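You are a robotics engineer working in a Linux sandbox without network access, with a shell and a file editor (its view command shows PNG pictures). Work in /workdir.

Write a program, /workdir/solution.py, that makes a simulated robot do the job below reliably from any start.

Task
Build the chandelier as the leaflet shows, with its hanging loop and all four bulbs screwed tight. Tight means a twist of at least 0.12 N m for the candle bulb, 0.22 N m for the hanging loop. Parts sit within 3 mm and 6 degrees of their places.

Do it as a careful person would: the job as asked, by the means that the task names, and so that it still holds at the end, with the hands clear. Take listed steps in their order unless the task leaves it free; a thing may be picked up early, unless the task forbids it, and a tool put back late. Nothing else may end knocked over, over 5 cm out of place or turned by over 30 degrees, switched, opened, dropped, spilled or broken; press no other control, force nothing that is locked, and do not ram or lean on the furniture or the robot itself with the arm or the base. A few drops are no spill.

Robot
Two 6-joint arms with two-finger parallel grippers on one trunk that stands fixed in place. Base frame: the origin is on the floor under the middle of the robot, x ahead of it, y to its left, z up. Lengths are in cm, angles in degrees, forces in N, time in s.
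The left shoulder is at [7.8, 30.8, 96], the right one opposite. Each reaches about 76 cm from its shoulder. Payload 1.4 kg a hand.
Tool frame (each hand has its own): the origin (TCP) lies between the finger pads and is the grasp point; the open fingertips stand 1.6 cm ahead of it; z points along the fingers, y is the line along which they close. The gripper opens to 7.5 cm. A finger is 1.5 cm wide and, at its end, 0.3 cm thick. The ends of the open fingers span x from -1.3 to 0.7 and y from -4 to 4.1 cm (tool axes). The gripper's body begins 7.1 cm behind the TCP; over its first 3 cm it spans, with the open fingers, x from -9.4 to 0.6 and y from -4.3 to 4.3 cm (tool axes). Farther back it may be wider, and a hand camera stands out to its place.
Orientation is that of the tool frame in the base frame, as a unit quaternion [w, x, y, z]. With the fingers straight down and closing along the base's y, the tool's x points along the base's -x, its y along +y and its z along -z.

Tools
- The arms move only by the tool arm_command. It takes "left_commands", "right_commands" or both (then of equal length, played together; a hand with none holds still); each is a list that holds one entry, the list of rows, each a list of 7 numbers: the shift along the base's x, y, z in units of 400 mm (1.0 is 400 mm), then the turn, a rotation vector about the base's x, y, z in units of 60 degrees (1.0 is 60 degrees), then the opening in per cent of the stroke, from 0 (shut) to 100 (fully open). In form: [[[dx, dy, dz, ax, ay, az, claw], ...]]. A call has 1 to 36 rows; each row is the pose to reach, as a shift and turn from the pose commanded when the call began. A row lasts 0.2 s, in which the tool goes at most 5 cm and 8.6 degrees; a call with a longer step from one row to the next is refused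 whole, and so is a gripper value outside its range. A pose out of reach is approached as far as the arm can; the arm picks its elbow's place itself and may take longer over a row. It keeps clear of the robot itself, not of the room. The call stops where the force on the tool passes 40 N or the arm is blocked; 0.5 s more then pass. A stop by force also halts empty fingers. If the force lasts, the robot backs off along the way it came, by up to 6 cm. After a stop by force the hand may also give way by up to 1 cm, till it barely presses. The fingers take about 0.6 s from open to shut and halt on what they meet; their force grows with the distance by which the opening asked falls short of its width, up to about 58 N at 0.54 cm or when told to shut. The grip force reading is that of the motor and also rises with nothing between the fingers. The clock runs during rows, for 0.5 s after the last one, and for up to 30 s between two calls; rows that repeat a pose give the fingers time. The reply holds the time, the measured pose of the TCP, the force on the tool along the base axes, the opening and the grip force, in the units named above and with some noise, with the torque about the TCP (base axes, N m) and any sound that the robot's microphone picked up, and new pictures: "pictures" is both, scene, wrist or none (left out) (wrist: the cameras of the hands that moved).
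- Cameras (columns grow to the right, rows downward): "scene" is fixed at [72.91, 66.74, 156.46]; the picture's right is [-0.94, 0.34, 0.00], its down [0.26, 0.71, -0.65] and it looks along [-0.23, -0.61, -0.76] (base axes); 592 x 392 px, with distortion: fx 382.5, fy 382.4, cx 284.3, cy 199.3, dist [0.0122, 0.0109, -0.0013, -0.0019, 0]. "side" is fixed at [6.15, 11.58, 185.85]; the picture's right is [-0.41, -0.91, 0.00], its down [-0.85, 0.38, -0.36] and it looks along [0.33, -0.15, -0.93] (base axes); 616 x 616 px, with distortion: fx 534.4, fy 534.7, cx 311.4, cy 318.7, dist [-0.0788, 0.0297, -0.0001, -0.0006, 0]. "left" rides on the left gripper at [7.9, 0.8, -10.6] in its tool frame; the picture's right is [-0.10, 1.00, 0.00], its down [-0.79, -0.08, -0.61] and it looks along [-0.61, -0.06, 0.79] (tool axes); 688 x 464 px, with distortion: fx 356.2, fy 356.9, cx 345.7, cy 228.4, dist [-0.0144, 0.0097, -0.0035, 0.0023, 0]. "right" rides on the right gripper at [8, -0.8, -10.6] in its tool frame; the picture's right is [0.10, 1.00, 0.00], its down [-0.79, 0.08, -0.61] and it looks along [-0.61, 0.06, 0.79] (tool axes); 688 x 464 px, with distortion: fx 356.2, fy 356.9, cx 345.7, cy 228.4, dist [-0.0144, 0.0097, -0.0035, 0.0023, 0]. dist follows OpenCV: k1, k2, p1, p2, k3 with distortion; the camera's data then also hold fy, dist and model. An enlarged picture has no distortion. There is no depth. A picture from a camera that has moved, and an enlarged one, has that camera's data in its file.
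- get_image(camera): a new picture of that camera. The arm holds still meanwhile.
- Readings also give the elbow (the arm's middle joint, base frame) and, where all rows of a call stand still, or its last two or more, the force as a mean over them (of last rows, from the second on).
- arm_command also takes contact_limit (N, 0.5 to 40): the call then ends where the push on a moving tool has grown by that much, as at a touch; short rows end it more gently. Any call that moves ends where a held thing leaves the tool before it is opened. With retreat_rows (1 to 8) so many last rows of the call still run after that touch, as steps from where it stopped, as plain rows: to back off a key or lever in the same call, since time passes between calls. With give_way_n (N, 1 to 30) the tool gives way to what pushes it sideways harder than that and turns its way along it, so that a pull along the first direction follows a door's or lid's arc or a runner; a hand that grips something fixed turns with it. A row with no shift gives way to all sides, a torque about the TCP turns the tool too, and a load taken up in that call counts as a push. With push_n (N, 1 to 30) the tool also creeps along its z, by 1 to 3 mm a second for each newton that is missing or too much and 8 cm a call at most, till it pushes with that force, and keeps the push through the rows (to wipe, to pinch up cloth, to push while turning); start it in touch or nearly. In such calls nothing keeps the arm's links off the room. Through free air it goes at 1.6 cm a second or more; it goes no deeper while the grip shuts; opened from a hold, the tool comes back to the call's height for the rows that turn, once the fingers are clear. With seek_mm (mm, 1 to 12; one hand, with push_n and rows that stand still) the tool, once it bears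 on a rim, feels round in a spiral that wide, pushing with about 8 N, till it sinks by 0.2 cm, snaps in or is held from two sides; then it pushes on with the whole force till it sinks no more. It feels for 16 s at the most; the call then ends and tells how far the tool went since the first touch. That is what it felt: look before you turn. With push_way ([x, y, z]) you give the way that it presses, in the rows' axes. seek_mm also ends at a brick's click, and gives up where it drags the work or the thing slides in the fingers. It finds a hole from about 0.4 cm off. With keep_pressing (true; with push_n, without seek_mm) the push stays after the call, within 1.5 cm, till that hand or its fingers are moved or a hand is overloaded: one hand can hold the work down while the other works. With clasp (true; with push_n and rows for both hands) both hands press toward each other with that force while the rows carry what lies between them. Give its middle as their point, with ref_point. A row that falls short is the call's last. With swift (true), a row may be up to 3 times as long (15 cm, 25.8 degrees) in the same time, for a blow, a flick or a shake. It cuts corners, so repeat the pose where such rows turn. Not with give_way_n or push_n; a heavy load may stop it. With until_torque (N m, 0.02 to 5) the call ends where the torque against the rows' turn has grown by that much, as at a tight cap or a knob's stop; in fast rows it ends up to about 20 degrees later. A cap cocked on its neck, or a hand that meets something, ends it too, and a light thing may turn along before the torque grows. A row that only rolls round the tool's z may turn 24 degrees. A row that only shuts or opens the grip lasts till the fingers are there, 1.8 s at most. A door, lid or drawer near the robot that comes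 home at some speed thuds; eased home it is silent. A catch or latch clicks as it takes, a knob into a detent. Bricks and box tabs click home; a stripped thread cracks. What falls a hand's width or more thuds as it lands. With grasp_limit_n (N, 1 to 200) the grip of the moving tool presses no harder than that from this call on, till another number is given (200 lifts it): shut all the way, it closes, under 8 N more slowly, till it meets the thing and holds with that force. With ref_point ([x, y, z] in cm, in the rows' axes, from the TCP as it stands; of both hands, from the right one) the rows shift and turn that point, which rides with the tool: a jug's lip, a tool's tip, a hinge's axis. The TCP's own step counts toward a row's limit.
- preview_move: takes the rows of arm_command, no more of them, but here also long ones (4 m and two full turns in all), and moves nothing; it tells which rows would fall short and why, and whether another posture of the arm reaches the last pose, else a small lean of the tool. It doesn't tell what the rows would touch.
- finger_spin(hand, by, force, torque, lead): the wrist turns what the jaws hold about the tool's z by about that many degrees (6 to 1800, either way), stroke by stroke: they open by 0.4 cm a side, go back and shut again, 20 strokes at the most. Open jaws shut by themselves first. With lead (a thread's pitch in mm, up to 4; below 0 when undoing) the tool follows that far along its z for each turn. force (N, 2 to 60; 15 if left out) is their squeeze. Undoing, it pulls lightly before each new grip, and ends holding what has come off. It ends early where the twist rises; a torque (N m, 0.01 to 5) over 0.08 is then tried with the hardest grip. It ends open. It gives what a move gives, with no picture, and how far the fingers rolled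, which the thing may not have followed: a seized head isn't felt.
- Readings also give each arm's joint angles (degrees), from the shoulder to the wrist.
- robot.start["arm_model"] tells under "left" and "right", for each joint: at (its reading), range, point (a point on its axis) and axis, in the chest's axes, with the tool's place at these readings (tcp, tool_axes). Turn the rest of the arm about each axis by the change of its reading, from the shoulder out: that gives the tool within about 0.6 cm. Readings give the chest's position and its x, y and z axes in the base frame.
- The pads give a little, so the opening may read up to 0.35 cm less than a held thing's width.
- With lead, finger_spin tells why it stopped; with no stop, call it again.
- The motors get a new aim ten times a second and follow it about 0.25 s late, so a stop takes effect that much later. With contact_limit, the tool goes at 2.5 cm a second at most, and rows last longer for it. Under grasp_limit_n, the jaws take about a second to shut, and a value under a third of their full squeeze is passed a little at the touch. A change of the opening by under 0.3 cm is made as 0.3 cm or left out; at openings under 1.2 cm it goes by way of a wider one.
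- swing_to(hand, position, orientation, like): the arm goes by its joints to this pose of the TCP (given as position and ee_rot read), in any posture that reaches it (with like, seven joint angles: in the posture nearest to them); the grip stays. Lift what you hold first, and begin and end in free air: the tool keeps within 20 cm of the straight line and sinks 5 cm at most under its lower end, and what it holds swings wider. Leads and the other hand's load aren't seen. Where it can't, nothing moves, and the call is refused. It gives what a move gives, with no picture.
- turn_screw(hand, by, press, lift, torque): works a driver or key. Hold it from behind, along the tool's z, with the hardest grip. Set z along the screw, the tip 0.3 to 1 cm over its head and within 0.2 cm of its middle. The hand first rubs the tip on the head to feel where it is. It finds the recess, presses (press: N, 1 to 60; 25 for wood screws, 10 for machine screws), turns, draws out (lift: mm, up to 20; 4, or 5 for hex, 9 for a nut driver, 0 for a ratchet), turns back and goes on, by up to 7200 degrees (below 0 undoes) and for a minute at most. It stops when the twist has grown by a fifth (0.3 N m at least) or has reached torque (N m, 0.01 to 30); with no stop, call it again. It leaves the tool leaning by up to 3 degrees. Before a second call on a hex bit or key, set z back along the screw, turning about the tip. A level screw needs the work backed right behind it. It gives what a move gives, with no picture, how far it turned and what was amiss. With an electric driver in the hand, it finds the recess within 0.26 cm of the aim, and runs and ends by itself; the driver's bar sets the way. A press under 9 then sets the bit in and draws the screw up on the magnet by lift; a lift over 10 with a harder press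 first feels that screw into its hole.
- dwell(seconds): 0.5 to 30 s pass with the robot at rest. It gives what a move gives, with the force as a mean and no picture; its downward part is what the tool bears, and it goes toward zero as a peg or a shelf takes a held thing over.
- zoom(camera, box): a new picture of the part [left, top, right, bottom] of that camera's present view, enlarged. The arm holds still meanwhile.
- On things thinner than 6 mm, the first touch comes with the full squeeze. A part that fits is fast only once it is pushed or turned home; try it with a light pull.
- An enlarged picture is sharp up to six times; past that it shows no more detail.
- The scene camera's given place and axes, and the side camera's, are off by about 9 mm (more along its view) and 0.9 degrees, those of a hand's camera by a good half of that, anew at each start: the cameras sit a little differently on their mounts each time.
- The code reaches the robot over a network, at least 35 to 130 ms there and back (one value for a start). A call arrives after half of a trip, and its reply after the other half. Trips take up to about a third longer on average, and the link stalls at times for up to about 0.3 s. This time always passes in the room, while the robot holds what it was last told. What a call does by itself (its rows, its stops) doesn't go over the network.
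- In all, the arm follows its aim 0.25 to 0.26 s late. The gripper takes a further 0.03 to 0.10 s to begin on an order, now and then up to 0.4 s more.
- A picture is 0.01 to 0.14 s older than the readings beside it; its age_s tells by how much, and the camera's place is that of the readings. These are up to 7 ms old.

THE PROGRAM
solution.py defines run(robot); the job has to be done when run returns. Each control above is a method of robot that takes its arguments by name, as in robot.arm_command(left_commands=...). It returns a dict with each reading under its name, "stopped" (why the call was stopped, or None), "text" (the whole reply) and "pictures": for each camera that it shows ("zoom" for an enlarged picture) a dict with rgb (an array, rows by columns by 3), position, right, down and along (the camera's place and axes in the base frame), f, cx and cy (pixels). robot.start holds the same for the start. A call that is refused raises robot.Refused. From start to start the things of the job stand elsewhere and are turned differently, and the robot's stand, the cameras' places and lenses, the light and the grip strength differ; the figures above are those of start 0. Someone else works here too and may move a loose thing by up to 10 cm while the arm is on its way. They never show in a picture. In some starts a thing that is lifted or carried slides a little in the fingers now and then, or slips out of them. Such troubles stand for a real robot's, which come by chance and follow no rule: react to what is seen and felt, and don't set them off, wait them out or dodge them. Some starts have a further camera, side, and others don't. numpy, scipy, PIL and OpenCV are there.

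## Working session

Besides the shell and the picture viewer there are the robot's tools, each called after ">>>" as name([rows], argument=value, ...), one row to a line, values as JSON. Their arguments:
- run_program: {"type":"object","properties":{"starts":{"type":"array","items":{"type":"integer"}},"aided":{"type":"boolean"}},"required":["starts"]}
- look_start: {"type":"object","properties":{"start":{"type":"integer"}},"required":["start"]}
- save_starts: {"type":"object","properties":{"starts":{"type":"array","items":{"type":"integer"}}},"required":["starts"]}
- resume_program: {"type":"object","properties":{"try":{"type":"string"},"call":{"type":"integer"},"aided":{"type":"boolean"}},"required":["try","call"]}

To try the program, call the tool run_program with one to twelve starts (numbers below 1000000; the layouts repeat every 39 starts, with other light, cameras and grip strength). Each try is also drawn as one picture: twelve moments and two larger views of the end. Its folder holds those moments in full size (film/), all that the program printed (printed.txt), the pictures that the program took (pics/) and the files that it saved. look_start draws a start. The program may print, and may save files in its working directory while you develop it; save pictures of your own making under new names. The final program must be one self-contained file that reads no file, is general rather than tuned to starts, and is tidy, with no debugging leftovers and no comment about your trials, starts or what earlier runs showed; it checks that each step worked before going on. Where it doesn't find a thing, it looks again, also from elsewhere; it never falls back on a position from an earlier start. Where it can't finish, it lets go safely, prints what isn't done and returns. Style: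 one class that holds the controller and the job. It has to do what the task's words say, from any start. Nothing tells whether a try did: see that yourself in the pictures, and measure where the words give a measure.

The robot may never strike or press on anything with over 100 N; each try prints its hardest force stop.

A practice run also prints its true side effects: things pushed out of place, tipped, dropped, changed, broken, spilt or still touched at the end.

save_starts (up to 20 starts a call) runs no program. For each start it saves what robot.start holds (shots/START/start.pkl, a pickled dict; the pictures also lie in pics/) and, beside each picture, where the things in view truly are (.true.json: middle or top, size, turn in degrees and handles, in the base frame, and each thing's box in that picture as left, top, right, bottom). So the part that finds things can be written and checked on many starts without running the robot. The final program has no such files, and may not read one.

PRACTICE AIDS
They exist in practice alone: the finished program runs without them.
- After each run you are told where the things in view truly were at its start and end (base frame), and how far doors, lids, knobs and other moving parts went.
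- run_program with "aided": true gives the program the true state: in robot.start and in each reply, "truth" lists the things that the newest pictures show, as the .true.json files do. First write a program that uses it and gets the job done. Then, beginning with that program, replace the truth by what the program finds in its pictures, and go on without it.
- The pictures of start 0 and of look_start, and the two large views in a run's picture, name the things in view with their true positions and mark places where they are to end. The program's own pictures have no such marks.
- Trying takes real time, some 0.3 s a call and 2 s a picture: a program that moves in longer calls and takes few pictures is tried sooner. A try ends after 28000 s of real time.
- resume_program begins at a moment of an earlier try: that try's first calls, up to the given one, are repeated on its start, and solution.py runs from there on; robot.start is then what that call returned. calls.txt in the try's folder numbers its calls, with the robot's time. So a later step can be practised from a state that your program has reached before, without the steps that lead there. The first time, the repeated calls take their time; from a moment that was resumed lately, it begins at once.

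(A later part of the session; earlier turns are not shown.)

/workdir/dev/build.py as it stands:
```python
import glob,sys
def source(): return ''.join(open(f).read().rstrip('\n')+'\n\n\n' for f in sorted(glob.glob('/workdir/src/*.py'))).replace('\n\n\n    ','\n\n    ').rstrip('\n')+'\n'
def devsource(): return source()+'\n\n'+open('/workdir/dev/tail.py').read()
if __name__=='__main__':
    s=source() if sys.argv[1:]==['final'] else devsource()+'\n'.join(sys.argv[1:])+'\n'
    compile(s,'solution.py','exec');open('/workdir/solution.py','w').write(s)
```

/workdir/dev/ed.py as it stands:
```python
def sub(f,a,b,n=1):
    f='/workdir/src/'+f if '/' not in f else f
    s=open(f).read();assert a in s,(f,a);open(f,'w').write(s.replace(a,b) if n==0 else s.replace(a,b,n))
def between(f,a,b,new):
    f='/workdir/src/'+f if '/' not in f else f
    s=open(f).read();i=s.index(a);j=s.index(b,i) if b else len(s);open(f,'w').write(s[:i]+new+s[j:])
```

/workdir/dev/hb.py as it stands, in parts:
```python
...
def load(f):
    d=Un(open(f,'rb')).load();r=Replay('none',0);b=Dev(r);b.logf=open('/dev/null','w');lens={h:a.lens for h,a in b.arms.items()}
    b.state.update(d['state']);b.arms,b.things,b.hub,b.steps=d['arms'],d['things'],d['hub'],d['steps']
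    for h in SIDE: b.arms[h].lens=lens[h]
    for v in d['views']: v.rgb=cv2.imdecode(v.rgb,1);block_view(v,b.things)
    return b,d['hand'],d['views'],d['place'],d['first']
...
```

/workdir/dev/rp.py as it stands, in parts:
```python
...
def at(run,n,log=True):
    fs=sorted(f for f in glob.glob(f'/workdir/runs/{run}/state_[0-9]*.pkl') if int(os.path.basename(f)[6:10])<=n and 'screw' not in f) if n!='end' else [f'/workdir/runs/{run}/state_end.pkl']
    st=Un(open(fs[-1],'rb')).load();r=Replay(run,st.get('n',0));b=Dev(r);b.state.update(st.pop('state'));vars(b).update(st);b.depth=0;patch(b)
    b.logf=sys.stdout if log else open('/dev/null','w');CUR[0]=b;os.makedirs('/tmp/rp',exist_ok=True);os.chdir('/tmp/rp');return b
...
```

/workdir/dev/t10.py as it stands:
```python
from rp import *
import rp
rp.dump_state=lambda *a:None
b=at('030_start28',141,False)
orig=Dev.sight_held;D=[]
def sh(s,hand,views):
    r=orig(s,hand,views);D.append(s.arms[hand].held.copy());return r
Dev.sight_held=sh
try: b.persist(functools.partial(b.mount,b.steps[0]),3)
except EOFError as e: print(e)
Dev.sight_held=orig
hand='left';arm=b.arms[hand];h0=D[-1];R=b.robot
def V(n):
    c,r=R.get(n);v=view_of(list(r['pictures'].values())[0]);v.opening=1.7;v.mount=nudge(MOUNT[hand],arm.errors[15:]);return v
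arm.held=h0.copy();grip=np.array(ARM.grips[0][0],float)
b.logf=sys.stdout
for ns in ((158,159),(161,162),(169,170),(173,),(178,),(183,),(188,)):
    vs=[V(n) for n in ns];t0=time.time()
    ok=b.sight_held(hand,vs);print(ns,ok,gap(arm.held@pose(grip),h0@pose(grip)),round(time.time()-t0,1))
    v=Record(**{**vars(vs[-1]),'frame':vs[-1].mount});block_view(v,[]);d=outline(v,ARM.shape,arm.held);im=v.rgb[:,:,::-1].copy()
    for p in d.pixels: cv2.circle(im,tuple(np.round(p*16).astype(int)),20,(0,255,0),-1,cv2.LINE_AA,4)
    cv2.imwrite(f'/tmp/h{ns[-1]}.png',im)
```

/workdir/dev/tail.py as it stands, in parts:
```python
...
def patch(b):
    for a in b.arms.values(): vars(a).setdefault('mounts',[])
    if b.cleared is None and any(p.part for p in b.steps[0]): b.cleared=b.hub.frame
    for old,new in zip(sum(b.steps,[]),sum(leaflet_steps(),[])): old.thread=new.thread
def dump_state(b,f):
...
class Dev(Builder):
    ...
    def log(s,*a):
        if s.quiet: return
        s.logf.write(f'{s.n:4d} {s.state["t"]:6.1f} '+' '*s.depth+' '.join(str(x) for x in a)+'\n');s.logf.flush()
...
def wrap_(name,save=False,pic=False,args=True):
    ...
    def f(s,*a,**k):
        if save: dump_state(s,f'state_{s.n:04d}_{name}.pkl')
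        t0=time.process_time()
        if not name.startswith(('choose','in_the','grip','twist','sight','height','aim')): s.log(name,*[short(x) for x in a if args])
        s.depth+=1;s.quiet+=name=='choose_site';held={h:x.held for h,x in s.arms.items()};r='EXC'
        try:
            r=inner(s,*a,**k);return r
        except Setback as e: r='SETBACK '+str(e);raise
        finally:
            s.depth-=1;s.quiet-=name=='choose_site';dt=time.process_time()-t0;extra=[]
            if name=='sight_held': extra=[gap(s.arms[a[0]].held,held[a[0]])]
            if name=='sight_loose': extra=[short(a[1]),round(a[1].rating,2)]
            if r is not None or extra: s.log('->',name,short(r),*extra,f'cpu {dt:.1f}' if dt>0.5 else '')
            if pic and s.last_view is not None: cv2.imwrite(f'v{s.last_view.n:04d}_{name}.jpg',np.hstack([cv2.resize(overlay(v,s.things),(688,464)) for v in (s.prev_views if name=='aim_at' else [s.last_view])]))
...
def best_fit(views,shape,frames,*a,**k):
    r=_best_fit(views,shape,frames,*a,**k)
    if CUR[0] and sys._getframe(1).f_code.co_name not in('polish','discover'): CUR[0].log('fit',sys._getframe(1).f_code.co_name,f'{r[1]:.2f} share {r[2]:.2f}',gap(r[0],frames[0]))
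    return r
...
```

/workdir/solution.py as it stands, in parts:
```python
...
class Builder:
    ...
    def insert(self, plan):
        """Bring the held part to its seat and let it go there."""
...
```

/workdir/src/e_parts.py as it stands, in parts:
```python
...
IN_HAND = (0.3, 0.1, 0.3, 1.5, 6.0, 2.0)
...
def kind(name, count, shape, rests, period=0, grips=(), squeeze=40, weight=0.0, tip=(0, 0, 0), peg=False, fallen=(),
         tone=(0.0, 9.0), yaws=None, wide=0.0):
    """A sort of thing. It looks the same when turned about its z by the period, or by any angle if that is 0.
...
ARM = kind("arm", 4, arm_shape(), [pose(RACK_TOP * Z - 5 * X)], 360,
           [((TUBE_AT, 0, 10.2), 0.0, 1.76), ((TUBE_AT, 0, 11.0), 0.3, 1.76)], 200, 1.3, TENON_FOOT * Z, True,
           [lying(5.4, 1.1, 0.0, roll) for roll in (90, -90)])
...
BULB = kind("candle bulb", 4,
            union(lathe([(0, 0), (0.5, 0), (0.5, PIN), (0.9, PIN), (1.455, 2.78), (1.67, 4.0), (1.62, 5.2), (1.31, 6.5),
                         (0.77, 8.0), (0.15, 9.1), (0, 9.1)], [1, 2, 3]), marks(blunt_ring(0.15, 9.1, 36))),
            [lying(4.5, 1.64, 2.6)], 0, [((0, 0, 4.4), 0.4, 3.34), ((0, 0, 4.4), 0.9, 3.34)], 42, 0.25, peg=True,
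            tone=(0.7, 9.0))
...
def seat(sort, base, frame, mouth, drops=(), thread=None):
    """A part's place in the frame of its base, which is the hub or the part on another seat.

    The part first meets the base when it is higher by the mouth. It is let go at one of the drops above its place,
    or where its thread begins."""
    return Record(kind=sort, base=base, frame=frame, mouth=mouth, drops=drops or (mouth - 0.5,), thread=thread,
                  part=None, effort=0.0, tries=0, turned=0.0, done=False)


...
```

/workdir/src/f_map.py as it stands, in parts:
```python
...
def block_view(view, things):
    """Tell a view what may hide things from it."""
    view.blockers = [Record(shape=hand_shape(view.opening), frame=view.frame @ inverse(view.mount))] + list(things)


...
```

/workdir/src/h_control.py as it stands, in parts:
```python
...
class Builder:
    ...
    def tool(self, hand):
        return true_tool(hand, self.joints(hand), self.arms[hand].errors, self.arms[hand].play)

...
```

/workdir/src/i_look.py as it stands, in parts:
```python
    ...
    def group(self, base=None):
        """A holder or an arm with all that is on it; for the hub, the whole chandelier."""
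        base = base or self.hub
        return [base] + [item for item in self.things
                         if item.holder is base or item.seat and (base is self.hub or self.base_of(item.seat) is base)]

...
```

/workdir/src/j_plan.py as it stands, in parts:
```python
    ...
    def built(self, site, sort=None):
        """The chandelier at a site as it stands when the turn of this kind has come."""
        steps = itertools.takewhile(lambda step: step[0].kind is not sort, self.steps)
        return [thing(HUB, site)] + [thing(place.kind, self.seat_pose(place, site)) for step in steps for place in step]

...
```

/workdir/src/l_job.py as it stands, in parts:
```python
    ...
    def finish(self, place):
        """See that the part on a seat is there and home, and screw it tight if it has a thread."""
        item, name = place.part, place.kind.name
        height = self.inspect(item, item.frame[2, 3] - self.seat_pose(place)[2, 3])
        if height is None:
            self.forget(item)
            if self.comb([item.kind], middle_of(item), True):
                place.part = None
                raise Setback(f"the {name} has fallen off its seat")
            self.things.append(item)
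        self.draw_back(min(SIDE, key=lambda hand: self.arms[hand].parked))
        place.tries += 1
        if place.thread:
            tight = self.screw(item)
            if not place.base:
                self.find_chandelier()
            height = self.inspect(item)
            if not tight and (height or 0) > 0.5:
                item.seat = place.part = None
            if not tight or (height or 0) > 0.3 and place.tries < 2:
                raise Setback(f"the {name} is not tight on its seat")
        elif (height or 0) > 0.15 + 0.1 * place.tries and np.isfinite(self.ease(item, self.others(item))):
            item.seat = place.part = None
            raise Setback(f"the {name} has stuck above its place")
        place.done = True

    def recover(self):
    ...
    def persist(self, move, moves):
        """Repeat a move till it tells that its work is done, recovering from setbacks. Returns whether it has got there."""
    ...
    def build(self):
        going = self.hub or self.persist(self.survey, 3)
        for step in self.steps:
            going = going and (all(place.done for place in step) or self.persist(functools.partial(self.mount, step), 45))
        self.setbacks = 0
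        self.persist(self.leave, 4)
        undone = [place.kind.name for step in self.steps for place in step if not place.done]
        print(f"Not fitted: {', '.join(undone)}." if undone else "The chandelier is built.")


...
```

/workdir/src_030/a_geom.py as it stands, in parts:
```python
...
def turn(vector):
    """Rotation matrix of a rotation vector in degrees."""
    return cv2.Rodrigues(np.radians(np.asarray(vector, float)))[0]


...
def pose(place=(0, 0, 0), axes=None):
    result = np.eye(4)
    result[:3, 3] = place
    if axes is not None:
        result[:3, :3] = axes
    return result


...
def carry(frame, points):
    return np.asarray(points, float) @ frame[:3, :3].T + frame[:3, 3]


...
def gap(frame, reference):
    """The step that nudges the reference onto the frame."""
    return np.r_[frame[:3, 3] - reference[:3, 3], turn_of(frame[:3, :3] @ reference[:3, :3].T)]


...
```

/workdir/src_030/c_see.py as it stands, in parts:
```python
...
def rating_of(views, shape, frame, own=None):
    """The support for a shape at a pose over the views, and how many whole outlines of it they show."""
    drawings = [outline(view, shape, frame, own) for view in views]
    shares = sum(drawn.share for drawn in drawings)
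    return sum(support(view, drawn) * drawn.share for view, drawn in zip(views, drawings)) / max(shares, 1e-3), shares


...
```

View /tmp/m.png

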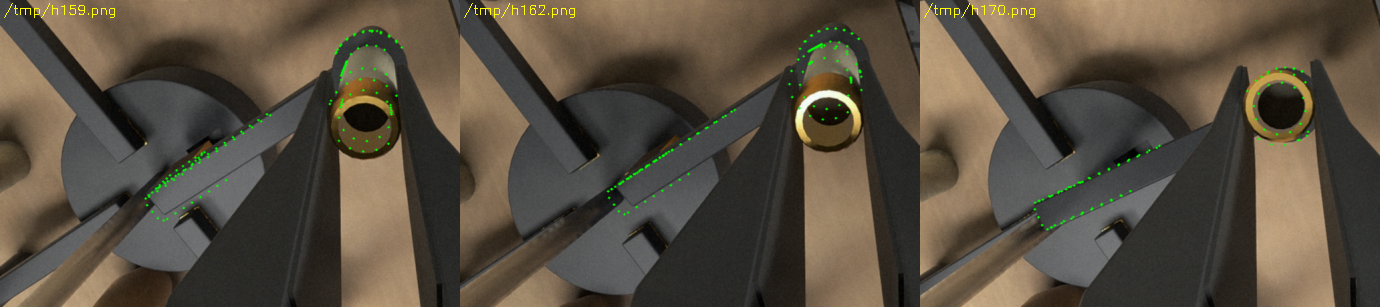

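```bash
cd /workdir/dev; cat > /tmp/e3.py <<'EOF'
from ed import *
between('i_look.py','''        arm = self.arms[hand]
        grip = np.array(arm.item''','''    def group(self''','''        arm, sort = self.arms[hand], self.arms[hand].item.kind
        grip = np.array(sort.grips[0][0], float)
        pivot = carry(arm.held, grip)
        inner = [Record(**{**vars(view), "frame": view.mount}) for view in views]
        for view in inner:
            block_view(view, [])
        rolls = np.outer((0, -5, 5) if sort is BULB else (0,), np.cross(Y, arm.held[:3, 2]))
        slips = [pose(grip - slide * Z, turn(Z * spin)) @ pose(-grip)
                 for slide in (0.0, 0.8) for spin in ((0, -9, 9) if sort.period else (0,))]

        def fitted(angles, slips, play):
            starts = [pose(pivot, turn(Y * angle + roll)) @ pose(-pivot) @ arm.held @ slip
                      for angle in angles for roll in rolls for slip in slips]
            held, rating, share = best_fit(inner, sort.shape, starts, IN_HAND, pivot=grip, play=play)
            return Record(held=held, rating=rating, worth=rating * min(share, 1.0) ** 0.3)

        best = fitted((0, -6, 6), slips[:1], 0.6)
        for angles, enough in ((range(-18, 19, 6), 0.58 if sort is ARM else 0.42), ((-40, -32, -25, 25, 32, 40), 0.33)):
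            if best.rating < enough:
                other = fitted(angles, slips, 1.2)
                best = other if other.worth > best.worth + 0.05 else best
        if best.rating > 0.3:
            arm.held, arm.item.frame = best.held, self.tool(hand) @ best.held
        return best.rating > 0.3

''')
EOF
PYTHONPATH=/workdir/dev python /tmp/e3.py;  PYTHONPATH=$PYTHONPATH:. python t10.py 2>&1 | grep -v sight_held | head -12| cut -c1-170; python mont.py /tmp/m.png 3 460 /tmp/h159.png /tmp/h162.png /tmp/h170.png
```

```text
diverged at 158: arm_command for get_image
 157  354.8  fit fitted 0.55 share 1.26 [ 0.34 -0.07  0.11 -0.39 -0.29  1.07]
 157  354.8  fit fitted 0.56 share 1.24 [ 1.88 -0.07  3.82 -0.38 18.21  0.67]
(158, 159) True [ 0.23  0.03  0.1  -0.39 -0.29  1.07] 1.6
 157  354.8  fit fitted 0.50 share 1.45 [-0.22 -0.12 -0.45 -0.53 -5.66  1.1 ]
 157  354.8  fit fitted 0.59 share 1.39 [ 1.31 -0.07  3.23 -0.6  12.35  0.85]
(161, 162) True [ 0.18  0.04  1.18 -0.9  -5.94  1.99] 1.6
 157  354.8  fit fitted 0.22 share 1.25 [ 0.12  0.01  0.6  -0.03  5.29 -0.18]
 157  354.8  fit fitted 0.76 share 0.57 [-1.09  0.81  0.7   6.06 10.56 -6.99]
(169, 170) True [ -0.7    0.     0.78   3.45 -13.34  -6.17] 1.6
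 157  354.8  fit fitted 0.78 share 0.29 [-0.05  0.03  0.06 -0.15  0.03 -0.11]
(173,) True [ -0.73  -0.     0.82   3.28 -13.33  -6.26] 0.1
```

View /tmp/m.png

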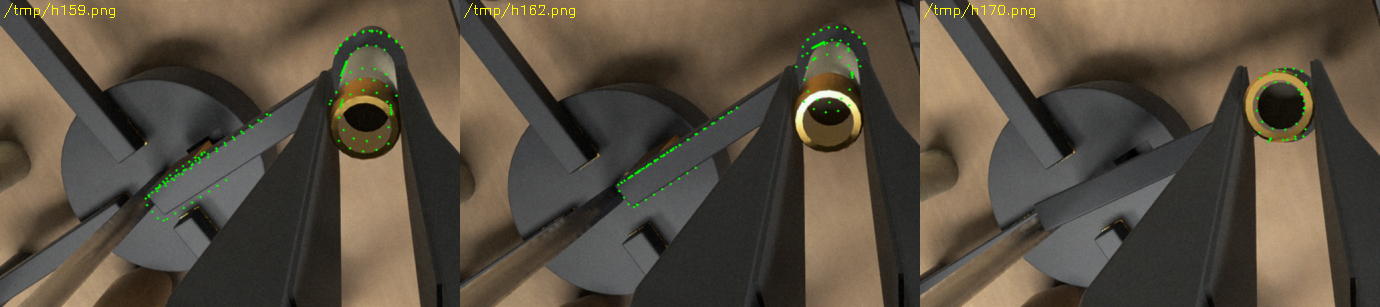

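```bash
cd /workdir/dev; cat > /tmp/e3.py <<'EOF'
from ed import *
between('i_look.py','''        def fitted(angles''','''    def group(self''','''        usual = max(rating_of(inner, sort.shape, arm.held)[1], 0.1)

        def fits(angles, slips, play):
            for angle, roll, slip in itertools.product(angles, rolls, slips):
                start = pose(pivot, turn(Y * angle + roll)) @ pose(-pivot) @ arm.held @ slip
                held, rating, share = best_fit(inner, sort.shape, [start], IN_HAND, pivot=grip, play=play)
                yield Record(held=held, rating=rating, worth=rating * min(share / usual, 0.9) ** 0.7 - 0.04 * (play > 1))

        best = max(fits((0, -6, 6), slips[:1], 0.6), key=lambda found: found.worth)
        for angles, enough in ((range(-18, 19, 6), 0.58 if sort is ARM else 0.42), ((-40, -32, -25, 25, 32, 40), 0.33)):
            if best.rating < enough:
                best = max(best, *fits(angles, slips, 1.2), key=lambda found: found.worth)
        if best.rating > 0.3:
            arm.held, arm.item.frame = best.held, self.tool(hand) @ best.held
        return best.rating > 0.3

''')
sub('i_look.py','''(0,))]

        usual''','''(0,))]
        usual''')
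sub('/workdir/dev/tail.py',"not in('polish','discover')","not in('polish','discover','fits')")
sub('/workdir/dev/tail.py',"extra=[gap(s.arms[a[0]].held,held[a[0]])]","extra=[gap(s.arms[a[0]].held,held[a[0]])];inner_=[Record(**{**vars(v),'frame':v.mount}) for v in a[1] if isinstance(v,Record)];[block_view(v,[]) for v in inner_];s.log('fit sight_held','%.2f share %.2f'%rating_of(inner_,s.arms[a[0]].item.shape,s.arms[a[0]].held),*extra)")
EOF
PYTHONPATH=/workdir/dev python /tmp/e3.py;  PYTHONPATH=$PYTHONPATH:. python t10.py 2>&1 | grep -v '> sight_held' | head -12| cut -c1-170
cat > t11.py <<'EOF'
from rp import *
import rp
rp.dump_state=lambda *a:None
fs=sorted(glob.glob('/workdir/runs/030_start26/state_0*'));print([os.path.basename(f) for f in fs])
b=at('030_start26',int(sys.argv[1]))
try: b.persist(functools.partial(b.mount,b.steps[0]),3)
except EOFError as e: print(e)
EOF
W=150 ./lg.sh 030_start26 40 125 | grep -v -e ' tip ' | tail -42
```

```text
diverged at 158: arm_command for get_image
 157  354.8 fit sight_held 0.55 share 1.26 [ 0.34 -0.07  0.11 -0.39 -0.29  1.07]
(158, 159) True [ 0.23  0.03  0.1  -0.39 -0.29  1.07] 1.6
 157  354.8 fit sight_held 0.59 share 1.39 [-0.61 -0.07  0.31 -0.46 -5.64  0.93]
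(161, 162) True [ 0.18  0.04  1.18 -0.9  -5.94  1.99] 1.6
 157  354.8 fit sight_held 0.51 share 1.32 [-0.99 -0.75 -0.27 -4.25 -6.2   7.55]
(169, 170) True [ -1.27  -0.05   1.19  -4.87 -12.12   9.72] 1.6
 157  354.8 fit sight_held 0.69 share 0.62 [-0.17 -0.12 -0.51  0.89 -3.79  0.18]
(173,) True [ -1.06  -0.05   1.39  -4.29 -15.98   9.65] 0.1
 157  354.8 fit sight_held 0.68 share 0.62 [ 0.06 -0.01 -0.04  0.32  0.22  0.16]
(178,) True [ -1.05  -0.     1.36  -3.93 -15.79   9.77] 0.1
 157  354.8 fit sight_held 0.78 share 0.59 [-0.06  0.02  0.15 -0.34  0.75 -0.23]
 89 231.6 fit sight_base .20 share 1.00 [.7 -4.26 .18 .08 -.13 45.5]
 91 235.2 fit sight_base .21 share .96 [.47 -4.5 .18 .09 -.25 45.09]
 93 238.7 fit sight_base .18 share .96 [.1 -4.56 .15 .3 -.15 30.4]
 93 238.7 -> find_chandelier SETBACK the chandelier is not where it stood cpu 6.6
 93 238.7 -> find_seats SETBACK the chandelier is not where it stood cpu 6.6
 93 238.7 -> mount SETBACK the chandelier is not where it stood cpu 6.6
 93 238.7 PRINT Setback: the chandelier is not where it stood.
 93 238.7 mount
 93 238.7 find_seats
 93 238.7 find_chandelier
 95 242.5 fit sight_base .05 share 1.00 [-.19 -.56 -.04 .02 -. 45.24]
 97 246.4 fit sight_base .18 share .90 [.14 -4.45 .13 .11 -.13 50.2]
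 99 250.0 fit sight_base .21 share 1.00 [.66 -4.55 .23 .14 -.08 44.25]
 101 252.5 fit sight_base .21 share 1.00 [.54 -4.36 .16 .11 -.14 45.59]
 101 252.5 -> find_chandelier SETBACK the chandelier is not where it stood cpu 6.2
 101 252.5 -> find_seats SETBACK the chandelier is not where it stood cpu 6.2
 101 252.5 -> mount SETBACK the chandelier is not where it stood cpu 6.2
 101 252.5 PRINT Setback: the chandelier is not where it stood.
 101 252.5 mount
 101 252.5 find_seats
 101 252.5 find_chandelier
 103 256.5 fit sight_base .00 share .84 [1.66 -2.96 .1 .04 -.01 55.3]
 105 261.4 fit sight_base .12 share .86 [1.33 -4.77 .1 .07 .02 34.41]
 107 267.2 fit sight_base .10 share .84 [1.04 -3.81 .15 .05 -.02 39.96]
 109 272.3 fit sight_base .07 share .91 [.85 -4.28 .13 .05 -.04 45.07]
 109 272.3 -> find_chandelier SETBACK the chandelier is not where it stood cpu 5.7
 109 272.3 -> find_seats SETBACK the chandelier is not where it stood cpu 5.7
 109 272.3 -> mount SETBACK the chandelier is not where it stood cpu 5.7
 109 272.3 PRINT Setback: the chandelier is not where it stood.
 109 272.3 mount
 109 272.3 find_seats
 109 272.3 find_chandelier
 111 276.9 fit sight_base .03 share 1.00 [-.1 -2.82 .1 .04 .06 19.59]
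 113 280.1 fit sight_base .10 share .83 [1.28 -3.7 .16 .11 -.06 86.2]
 115 284.3 fit sight_base .22 share 1.00 [.17 -4.1 .13 .14 -.2 30.13]
 117 287.6 fit sight_base .19 share 1.00 [.39 -4.21 .1 .12 -.02 35.36]
 117 287.6 -> find_chandelier SETBACK the chandelier is not where it stood cpu 5.3
 117 287.6 -> find_seats SETBACK the chandelier is not where it stood cpu 5.3
 117 287.6 -> mount SETBACK the chandelier is not where it stood cpu 5.3
 117 287.6 PRINT Setback: the chandelier is not where it stood.
 117 287.6 Traceback (most recent call last):
 117 287.6 PRINT calls 117 cpu 99 MB 368 seated 0
```

```bash
cd /workdir/dev; for n in 85 93 101 109; do PYTHONPATH=$PYTHONPATH:. python t11.py $n 2>&1 | grep -v ' \. [lr] ' | sed -E 's/ +/ /g' | cut -c1-170 | sed -n 2,16p; done
```

```text
 85 224.5 mount
 85 224.5 find_seats
 85 224.5 find_chandelier
 87 228.1 fit sight_base 0.07 share 1.00 [ 0.5 -2.57 0.11 0.1 0.05 29.58]
 87 228.1 fit sight_base 0.78 share 0.96 [ 0.14 0.07 0.07 -0.15 0.23 44.89]
 87 228.1 make_room
 87 228.1 comb [hub, arm] [35. 0. 74.]
 87 228.1 -> comb True 
 87 228.1 -> choose_site {cost=16.55 frame=<[37.5 0. 74. ] tilt 0 yaw 45> start=<[39.31 -5.98 74. ] tilt 0 yaw 46> stays=False} cpu 2.8
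 87 228.1 -> in_the_way [] 
 87 228.1 -> choose_slide {cost=0.46 item=hub@[39.31 -5.98 83.2 ] hand=left grasp=<[ 0. 0. 13.5] tilt 23 yaw 90> opening=3.38 goal=<[37.5 0. 74. ] tilt 0 yaw 45>} 
 87 228.1 slide_hub
 89 231.6 -> sight_loose True hub@[39.16 -6.03 83.2 ] 0.77 
 90 235.2 -> slide_hub EXC 
 90 235.2 -> make_room EXC cpu 3.9
 93 238.7 mount
 93 238.7 find_seats
 93 238.7 find_chandelier
 95 242.5 fit sight_base 0.05 share 1.00 [-0.16 -0.62 -0.03 0.04 -0.01 45.29]
 95 242.5 fit sight_base 0.87 share 0.86 [-0.27 0.23 0.01 -0. 0.03 44.88]
 95 242.5 make_room
 95 242.5 comb [hub, arm] [35. 0. 74.]
 95 242.5 -> comb True 
 95 242.5 -> choose_site {cost=16.55 frame=<[37.5 0. 74. ] tilt 0 yaw 45> start=<[39.4 -5.83 74. ] tilt 0 yaw 46> stays=False} cpu 2.8
 95 242.5 -> in_the_way [] 
 95 242.5 -> choose_slide {cost=0.46 item=hub@[39.4 -5.83 83.2 ] hand=left grasp=<[ 0. 0. 13.5] tilt 23 yaw 90> opening=3.38 goal=<[37.5 0. 74. ] tilt 0 yaw 45>} 
 95 242.5 slide_hub
 97 246.4 -> sight_loose True hub@[39.32 -5.85 83.22] 0.85 
 98 250.0 -> slide_hub EXC 
 98 250.0 -> make_room EXC cpu 3.8
 101 252.5 mount
 101 252.5 find_seats
 101 252.5 find_chandelier
 103 256.5 fit sight_base 0.03 share 0.91 [ 1.1 -2.79 0.11 0.05 -0.12 14.61]
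 103 256.5 fit sight_base 0.80 share 0.88 [ 0.11 0.09 0.1 -0.01 0.24 44.95]
 103 256.5 make_room
 103 256.5 comb [hub, arm] [35. 0. 74.]
 103 256.5 -> comb True 
 103 256.5 -> choose_site {cost=16.55 frame=<[37.5 0. 74. ] tilt 0 yaw 45> start=<[39.29 -5.96 74. ] tilt 0 yaw 46> stays=False} cpu 2.8
 103 256.5 -> in_the_way [] 
 103 256.5 -> choose_slide {cost=0.46 item=hub@[39.29 -5.96 83.2 ] hand=left grasp=<[ 0. 0. 13.5] tilt 23 yaw 90> opening=3.38 goal=<[37.5 0. 74. ] tilt 0 yaw 45>} 
 103 256.5 slide_hub
 105 261.4 -> sight_loose True hub@[39.49 -5.8 83.22] 0.87 
 106 267.2 -> slide_hub EXC 
 106 267.2 -> make_room EXC cpu 3.8
 109 272.3 mount
 109 272.3 find_seats
 109 272.3 find_chandelier
 111 276.9 fit sight_base 0.04 share 0.92 [ 0.94 -2.76 0.14 0.05 -0.1 25.06]
 111 276.9 fit sight_base 0.81 share 0.89 [ 0.2 0.07 0.08 -0.12 0.13 44.83]
 111 276.9 make_room
 111 276.9 comb [hub, arm] [35. 0. 74.]
 111 276.9 -> comb True 
 111 276.9 -> choose_site {cost=16.55 frame=<[37.5 0. 74. ] tilt 0 yaw 45> start=<[39.38 -5.99 74. ] tilt 0 yaw 46> stays=False} cpu 2.7
 111 276.9 -> in_the_way [] 
 111 276.9 -> choose_slide {cost=0.46 item=hub@[39.38 -5.99 83.2 ] hand=left grasp=<[ 0. 0. 13.5] tilt 23 yaw 90> opening=3.38 goal=<[37.5 0. 74. ] tilt 0 yaw 45>} 
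 111 276.9 slide_hub
 113 280.1 -> sight_loose True hub@[39.33 -5.96 83.28] 0.82 
 114 284.3 -> slide_hub EXC 
 114 284.3 -> make_room EXC cpu 3.7
```

```bash
cd /workdir/dev; cat > /tmp/e4.py <<'EOF'
from ed import *
sub('e_parts.py','turned=0.0, done=False)','turned=0.0, done=False, seen=False)')
sub('l_job.py','''        place.done = True
''','''        place.done, place.seen = True, height is not None
''')
sub('l_job.py','''        undone = [place.kind.name for step in self.steps for place in step if not place.done]
        print(f"Not fitted: {', '.join(undone)}." if undone else "The chandelier is built.")
''','''        faults = [f"a {place.kind.name} is not {'seen in its place' if place.done else 'fitted'}"
                  for step in self.steps for place in step if not (place.done and place.seen)]
        print(f"Not done: {', '.join(faults)}." if faults else "The chandelier is built.")
''')
sub('l_job.py','''f"a {place.kind.name} is not {'seen in its place' if place.done else 'fitted'}"''','''f"{place.kind.name} not {'seen in its place' if place.done else 'fitted'}"''')
sub('/workdir/dev/tail.py',"old.thread=new.thread","old.thread=new.thread;vars(old).setdefault('seen',old.done)")
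EOF
PYTHONPATH=/workdir/dev python /tmp/e4.py; ls /tmp/map*.pkl; (PYTHONPATH=$PYTHONPATH:. python mock.py 2 2>&1 | tail -5) & (PYTHONPATH=$PYTHONPATH:. python mock.py 7 2>&1 | tail -5); wait
```

```text
/tmp/map1.pkl
/tmp/map13.pkl
/tmp/map17.pkl
/tmp/map2.pkl
/tmp/map3.pkl
/tmp/map7.pkl
/tmp/map8.pkl
/tmp/map9.pkl
Setback: the next candle bulb is not to be found.
Setback: the next candle bulb is not to be found.
Setback: the next candle bulb is not to be found.
Setback: the next candle bulb is not to be found.
7 calls 749 t 1887 pics 261 cpu 118 seated 19
The chandelier is built.
2 calls 671 t 1460 pics 183 cpu 167 seated 20
```

```bash
cd /workdir/dev; python -c "
import pickle,sys
sys.path.insert(0,'.')
from rp import *
V,T,e=pickle.load(open('/tmp/map7.pkl','rb'));print([q for q,f in T].count('candle bulb'))"; cd ..; ls dev/resume.txt 2>/dev/null; python dev/build.py; rm -rf src_031; cp -r src src_031; wc -l solution.py
```

```text
3
2484 solution.py
```

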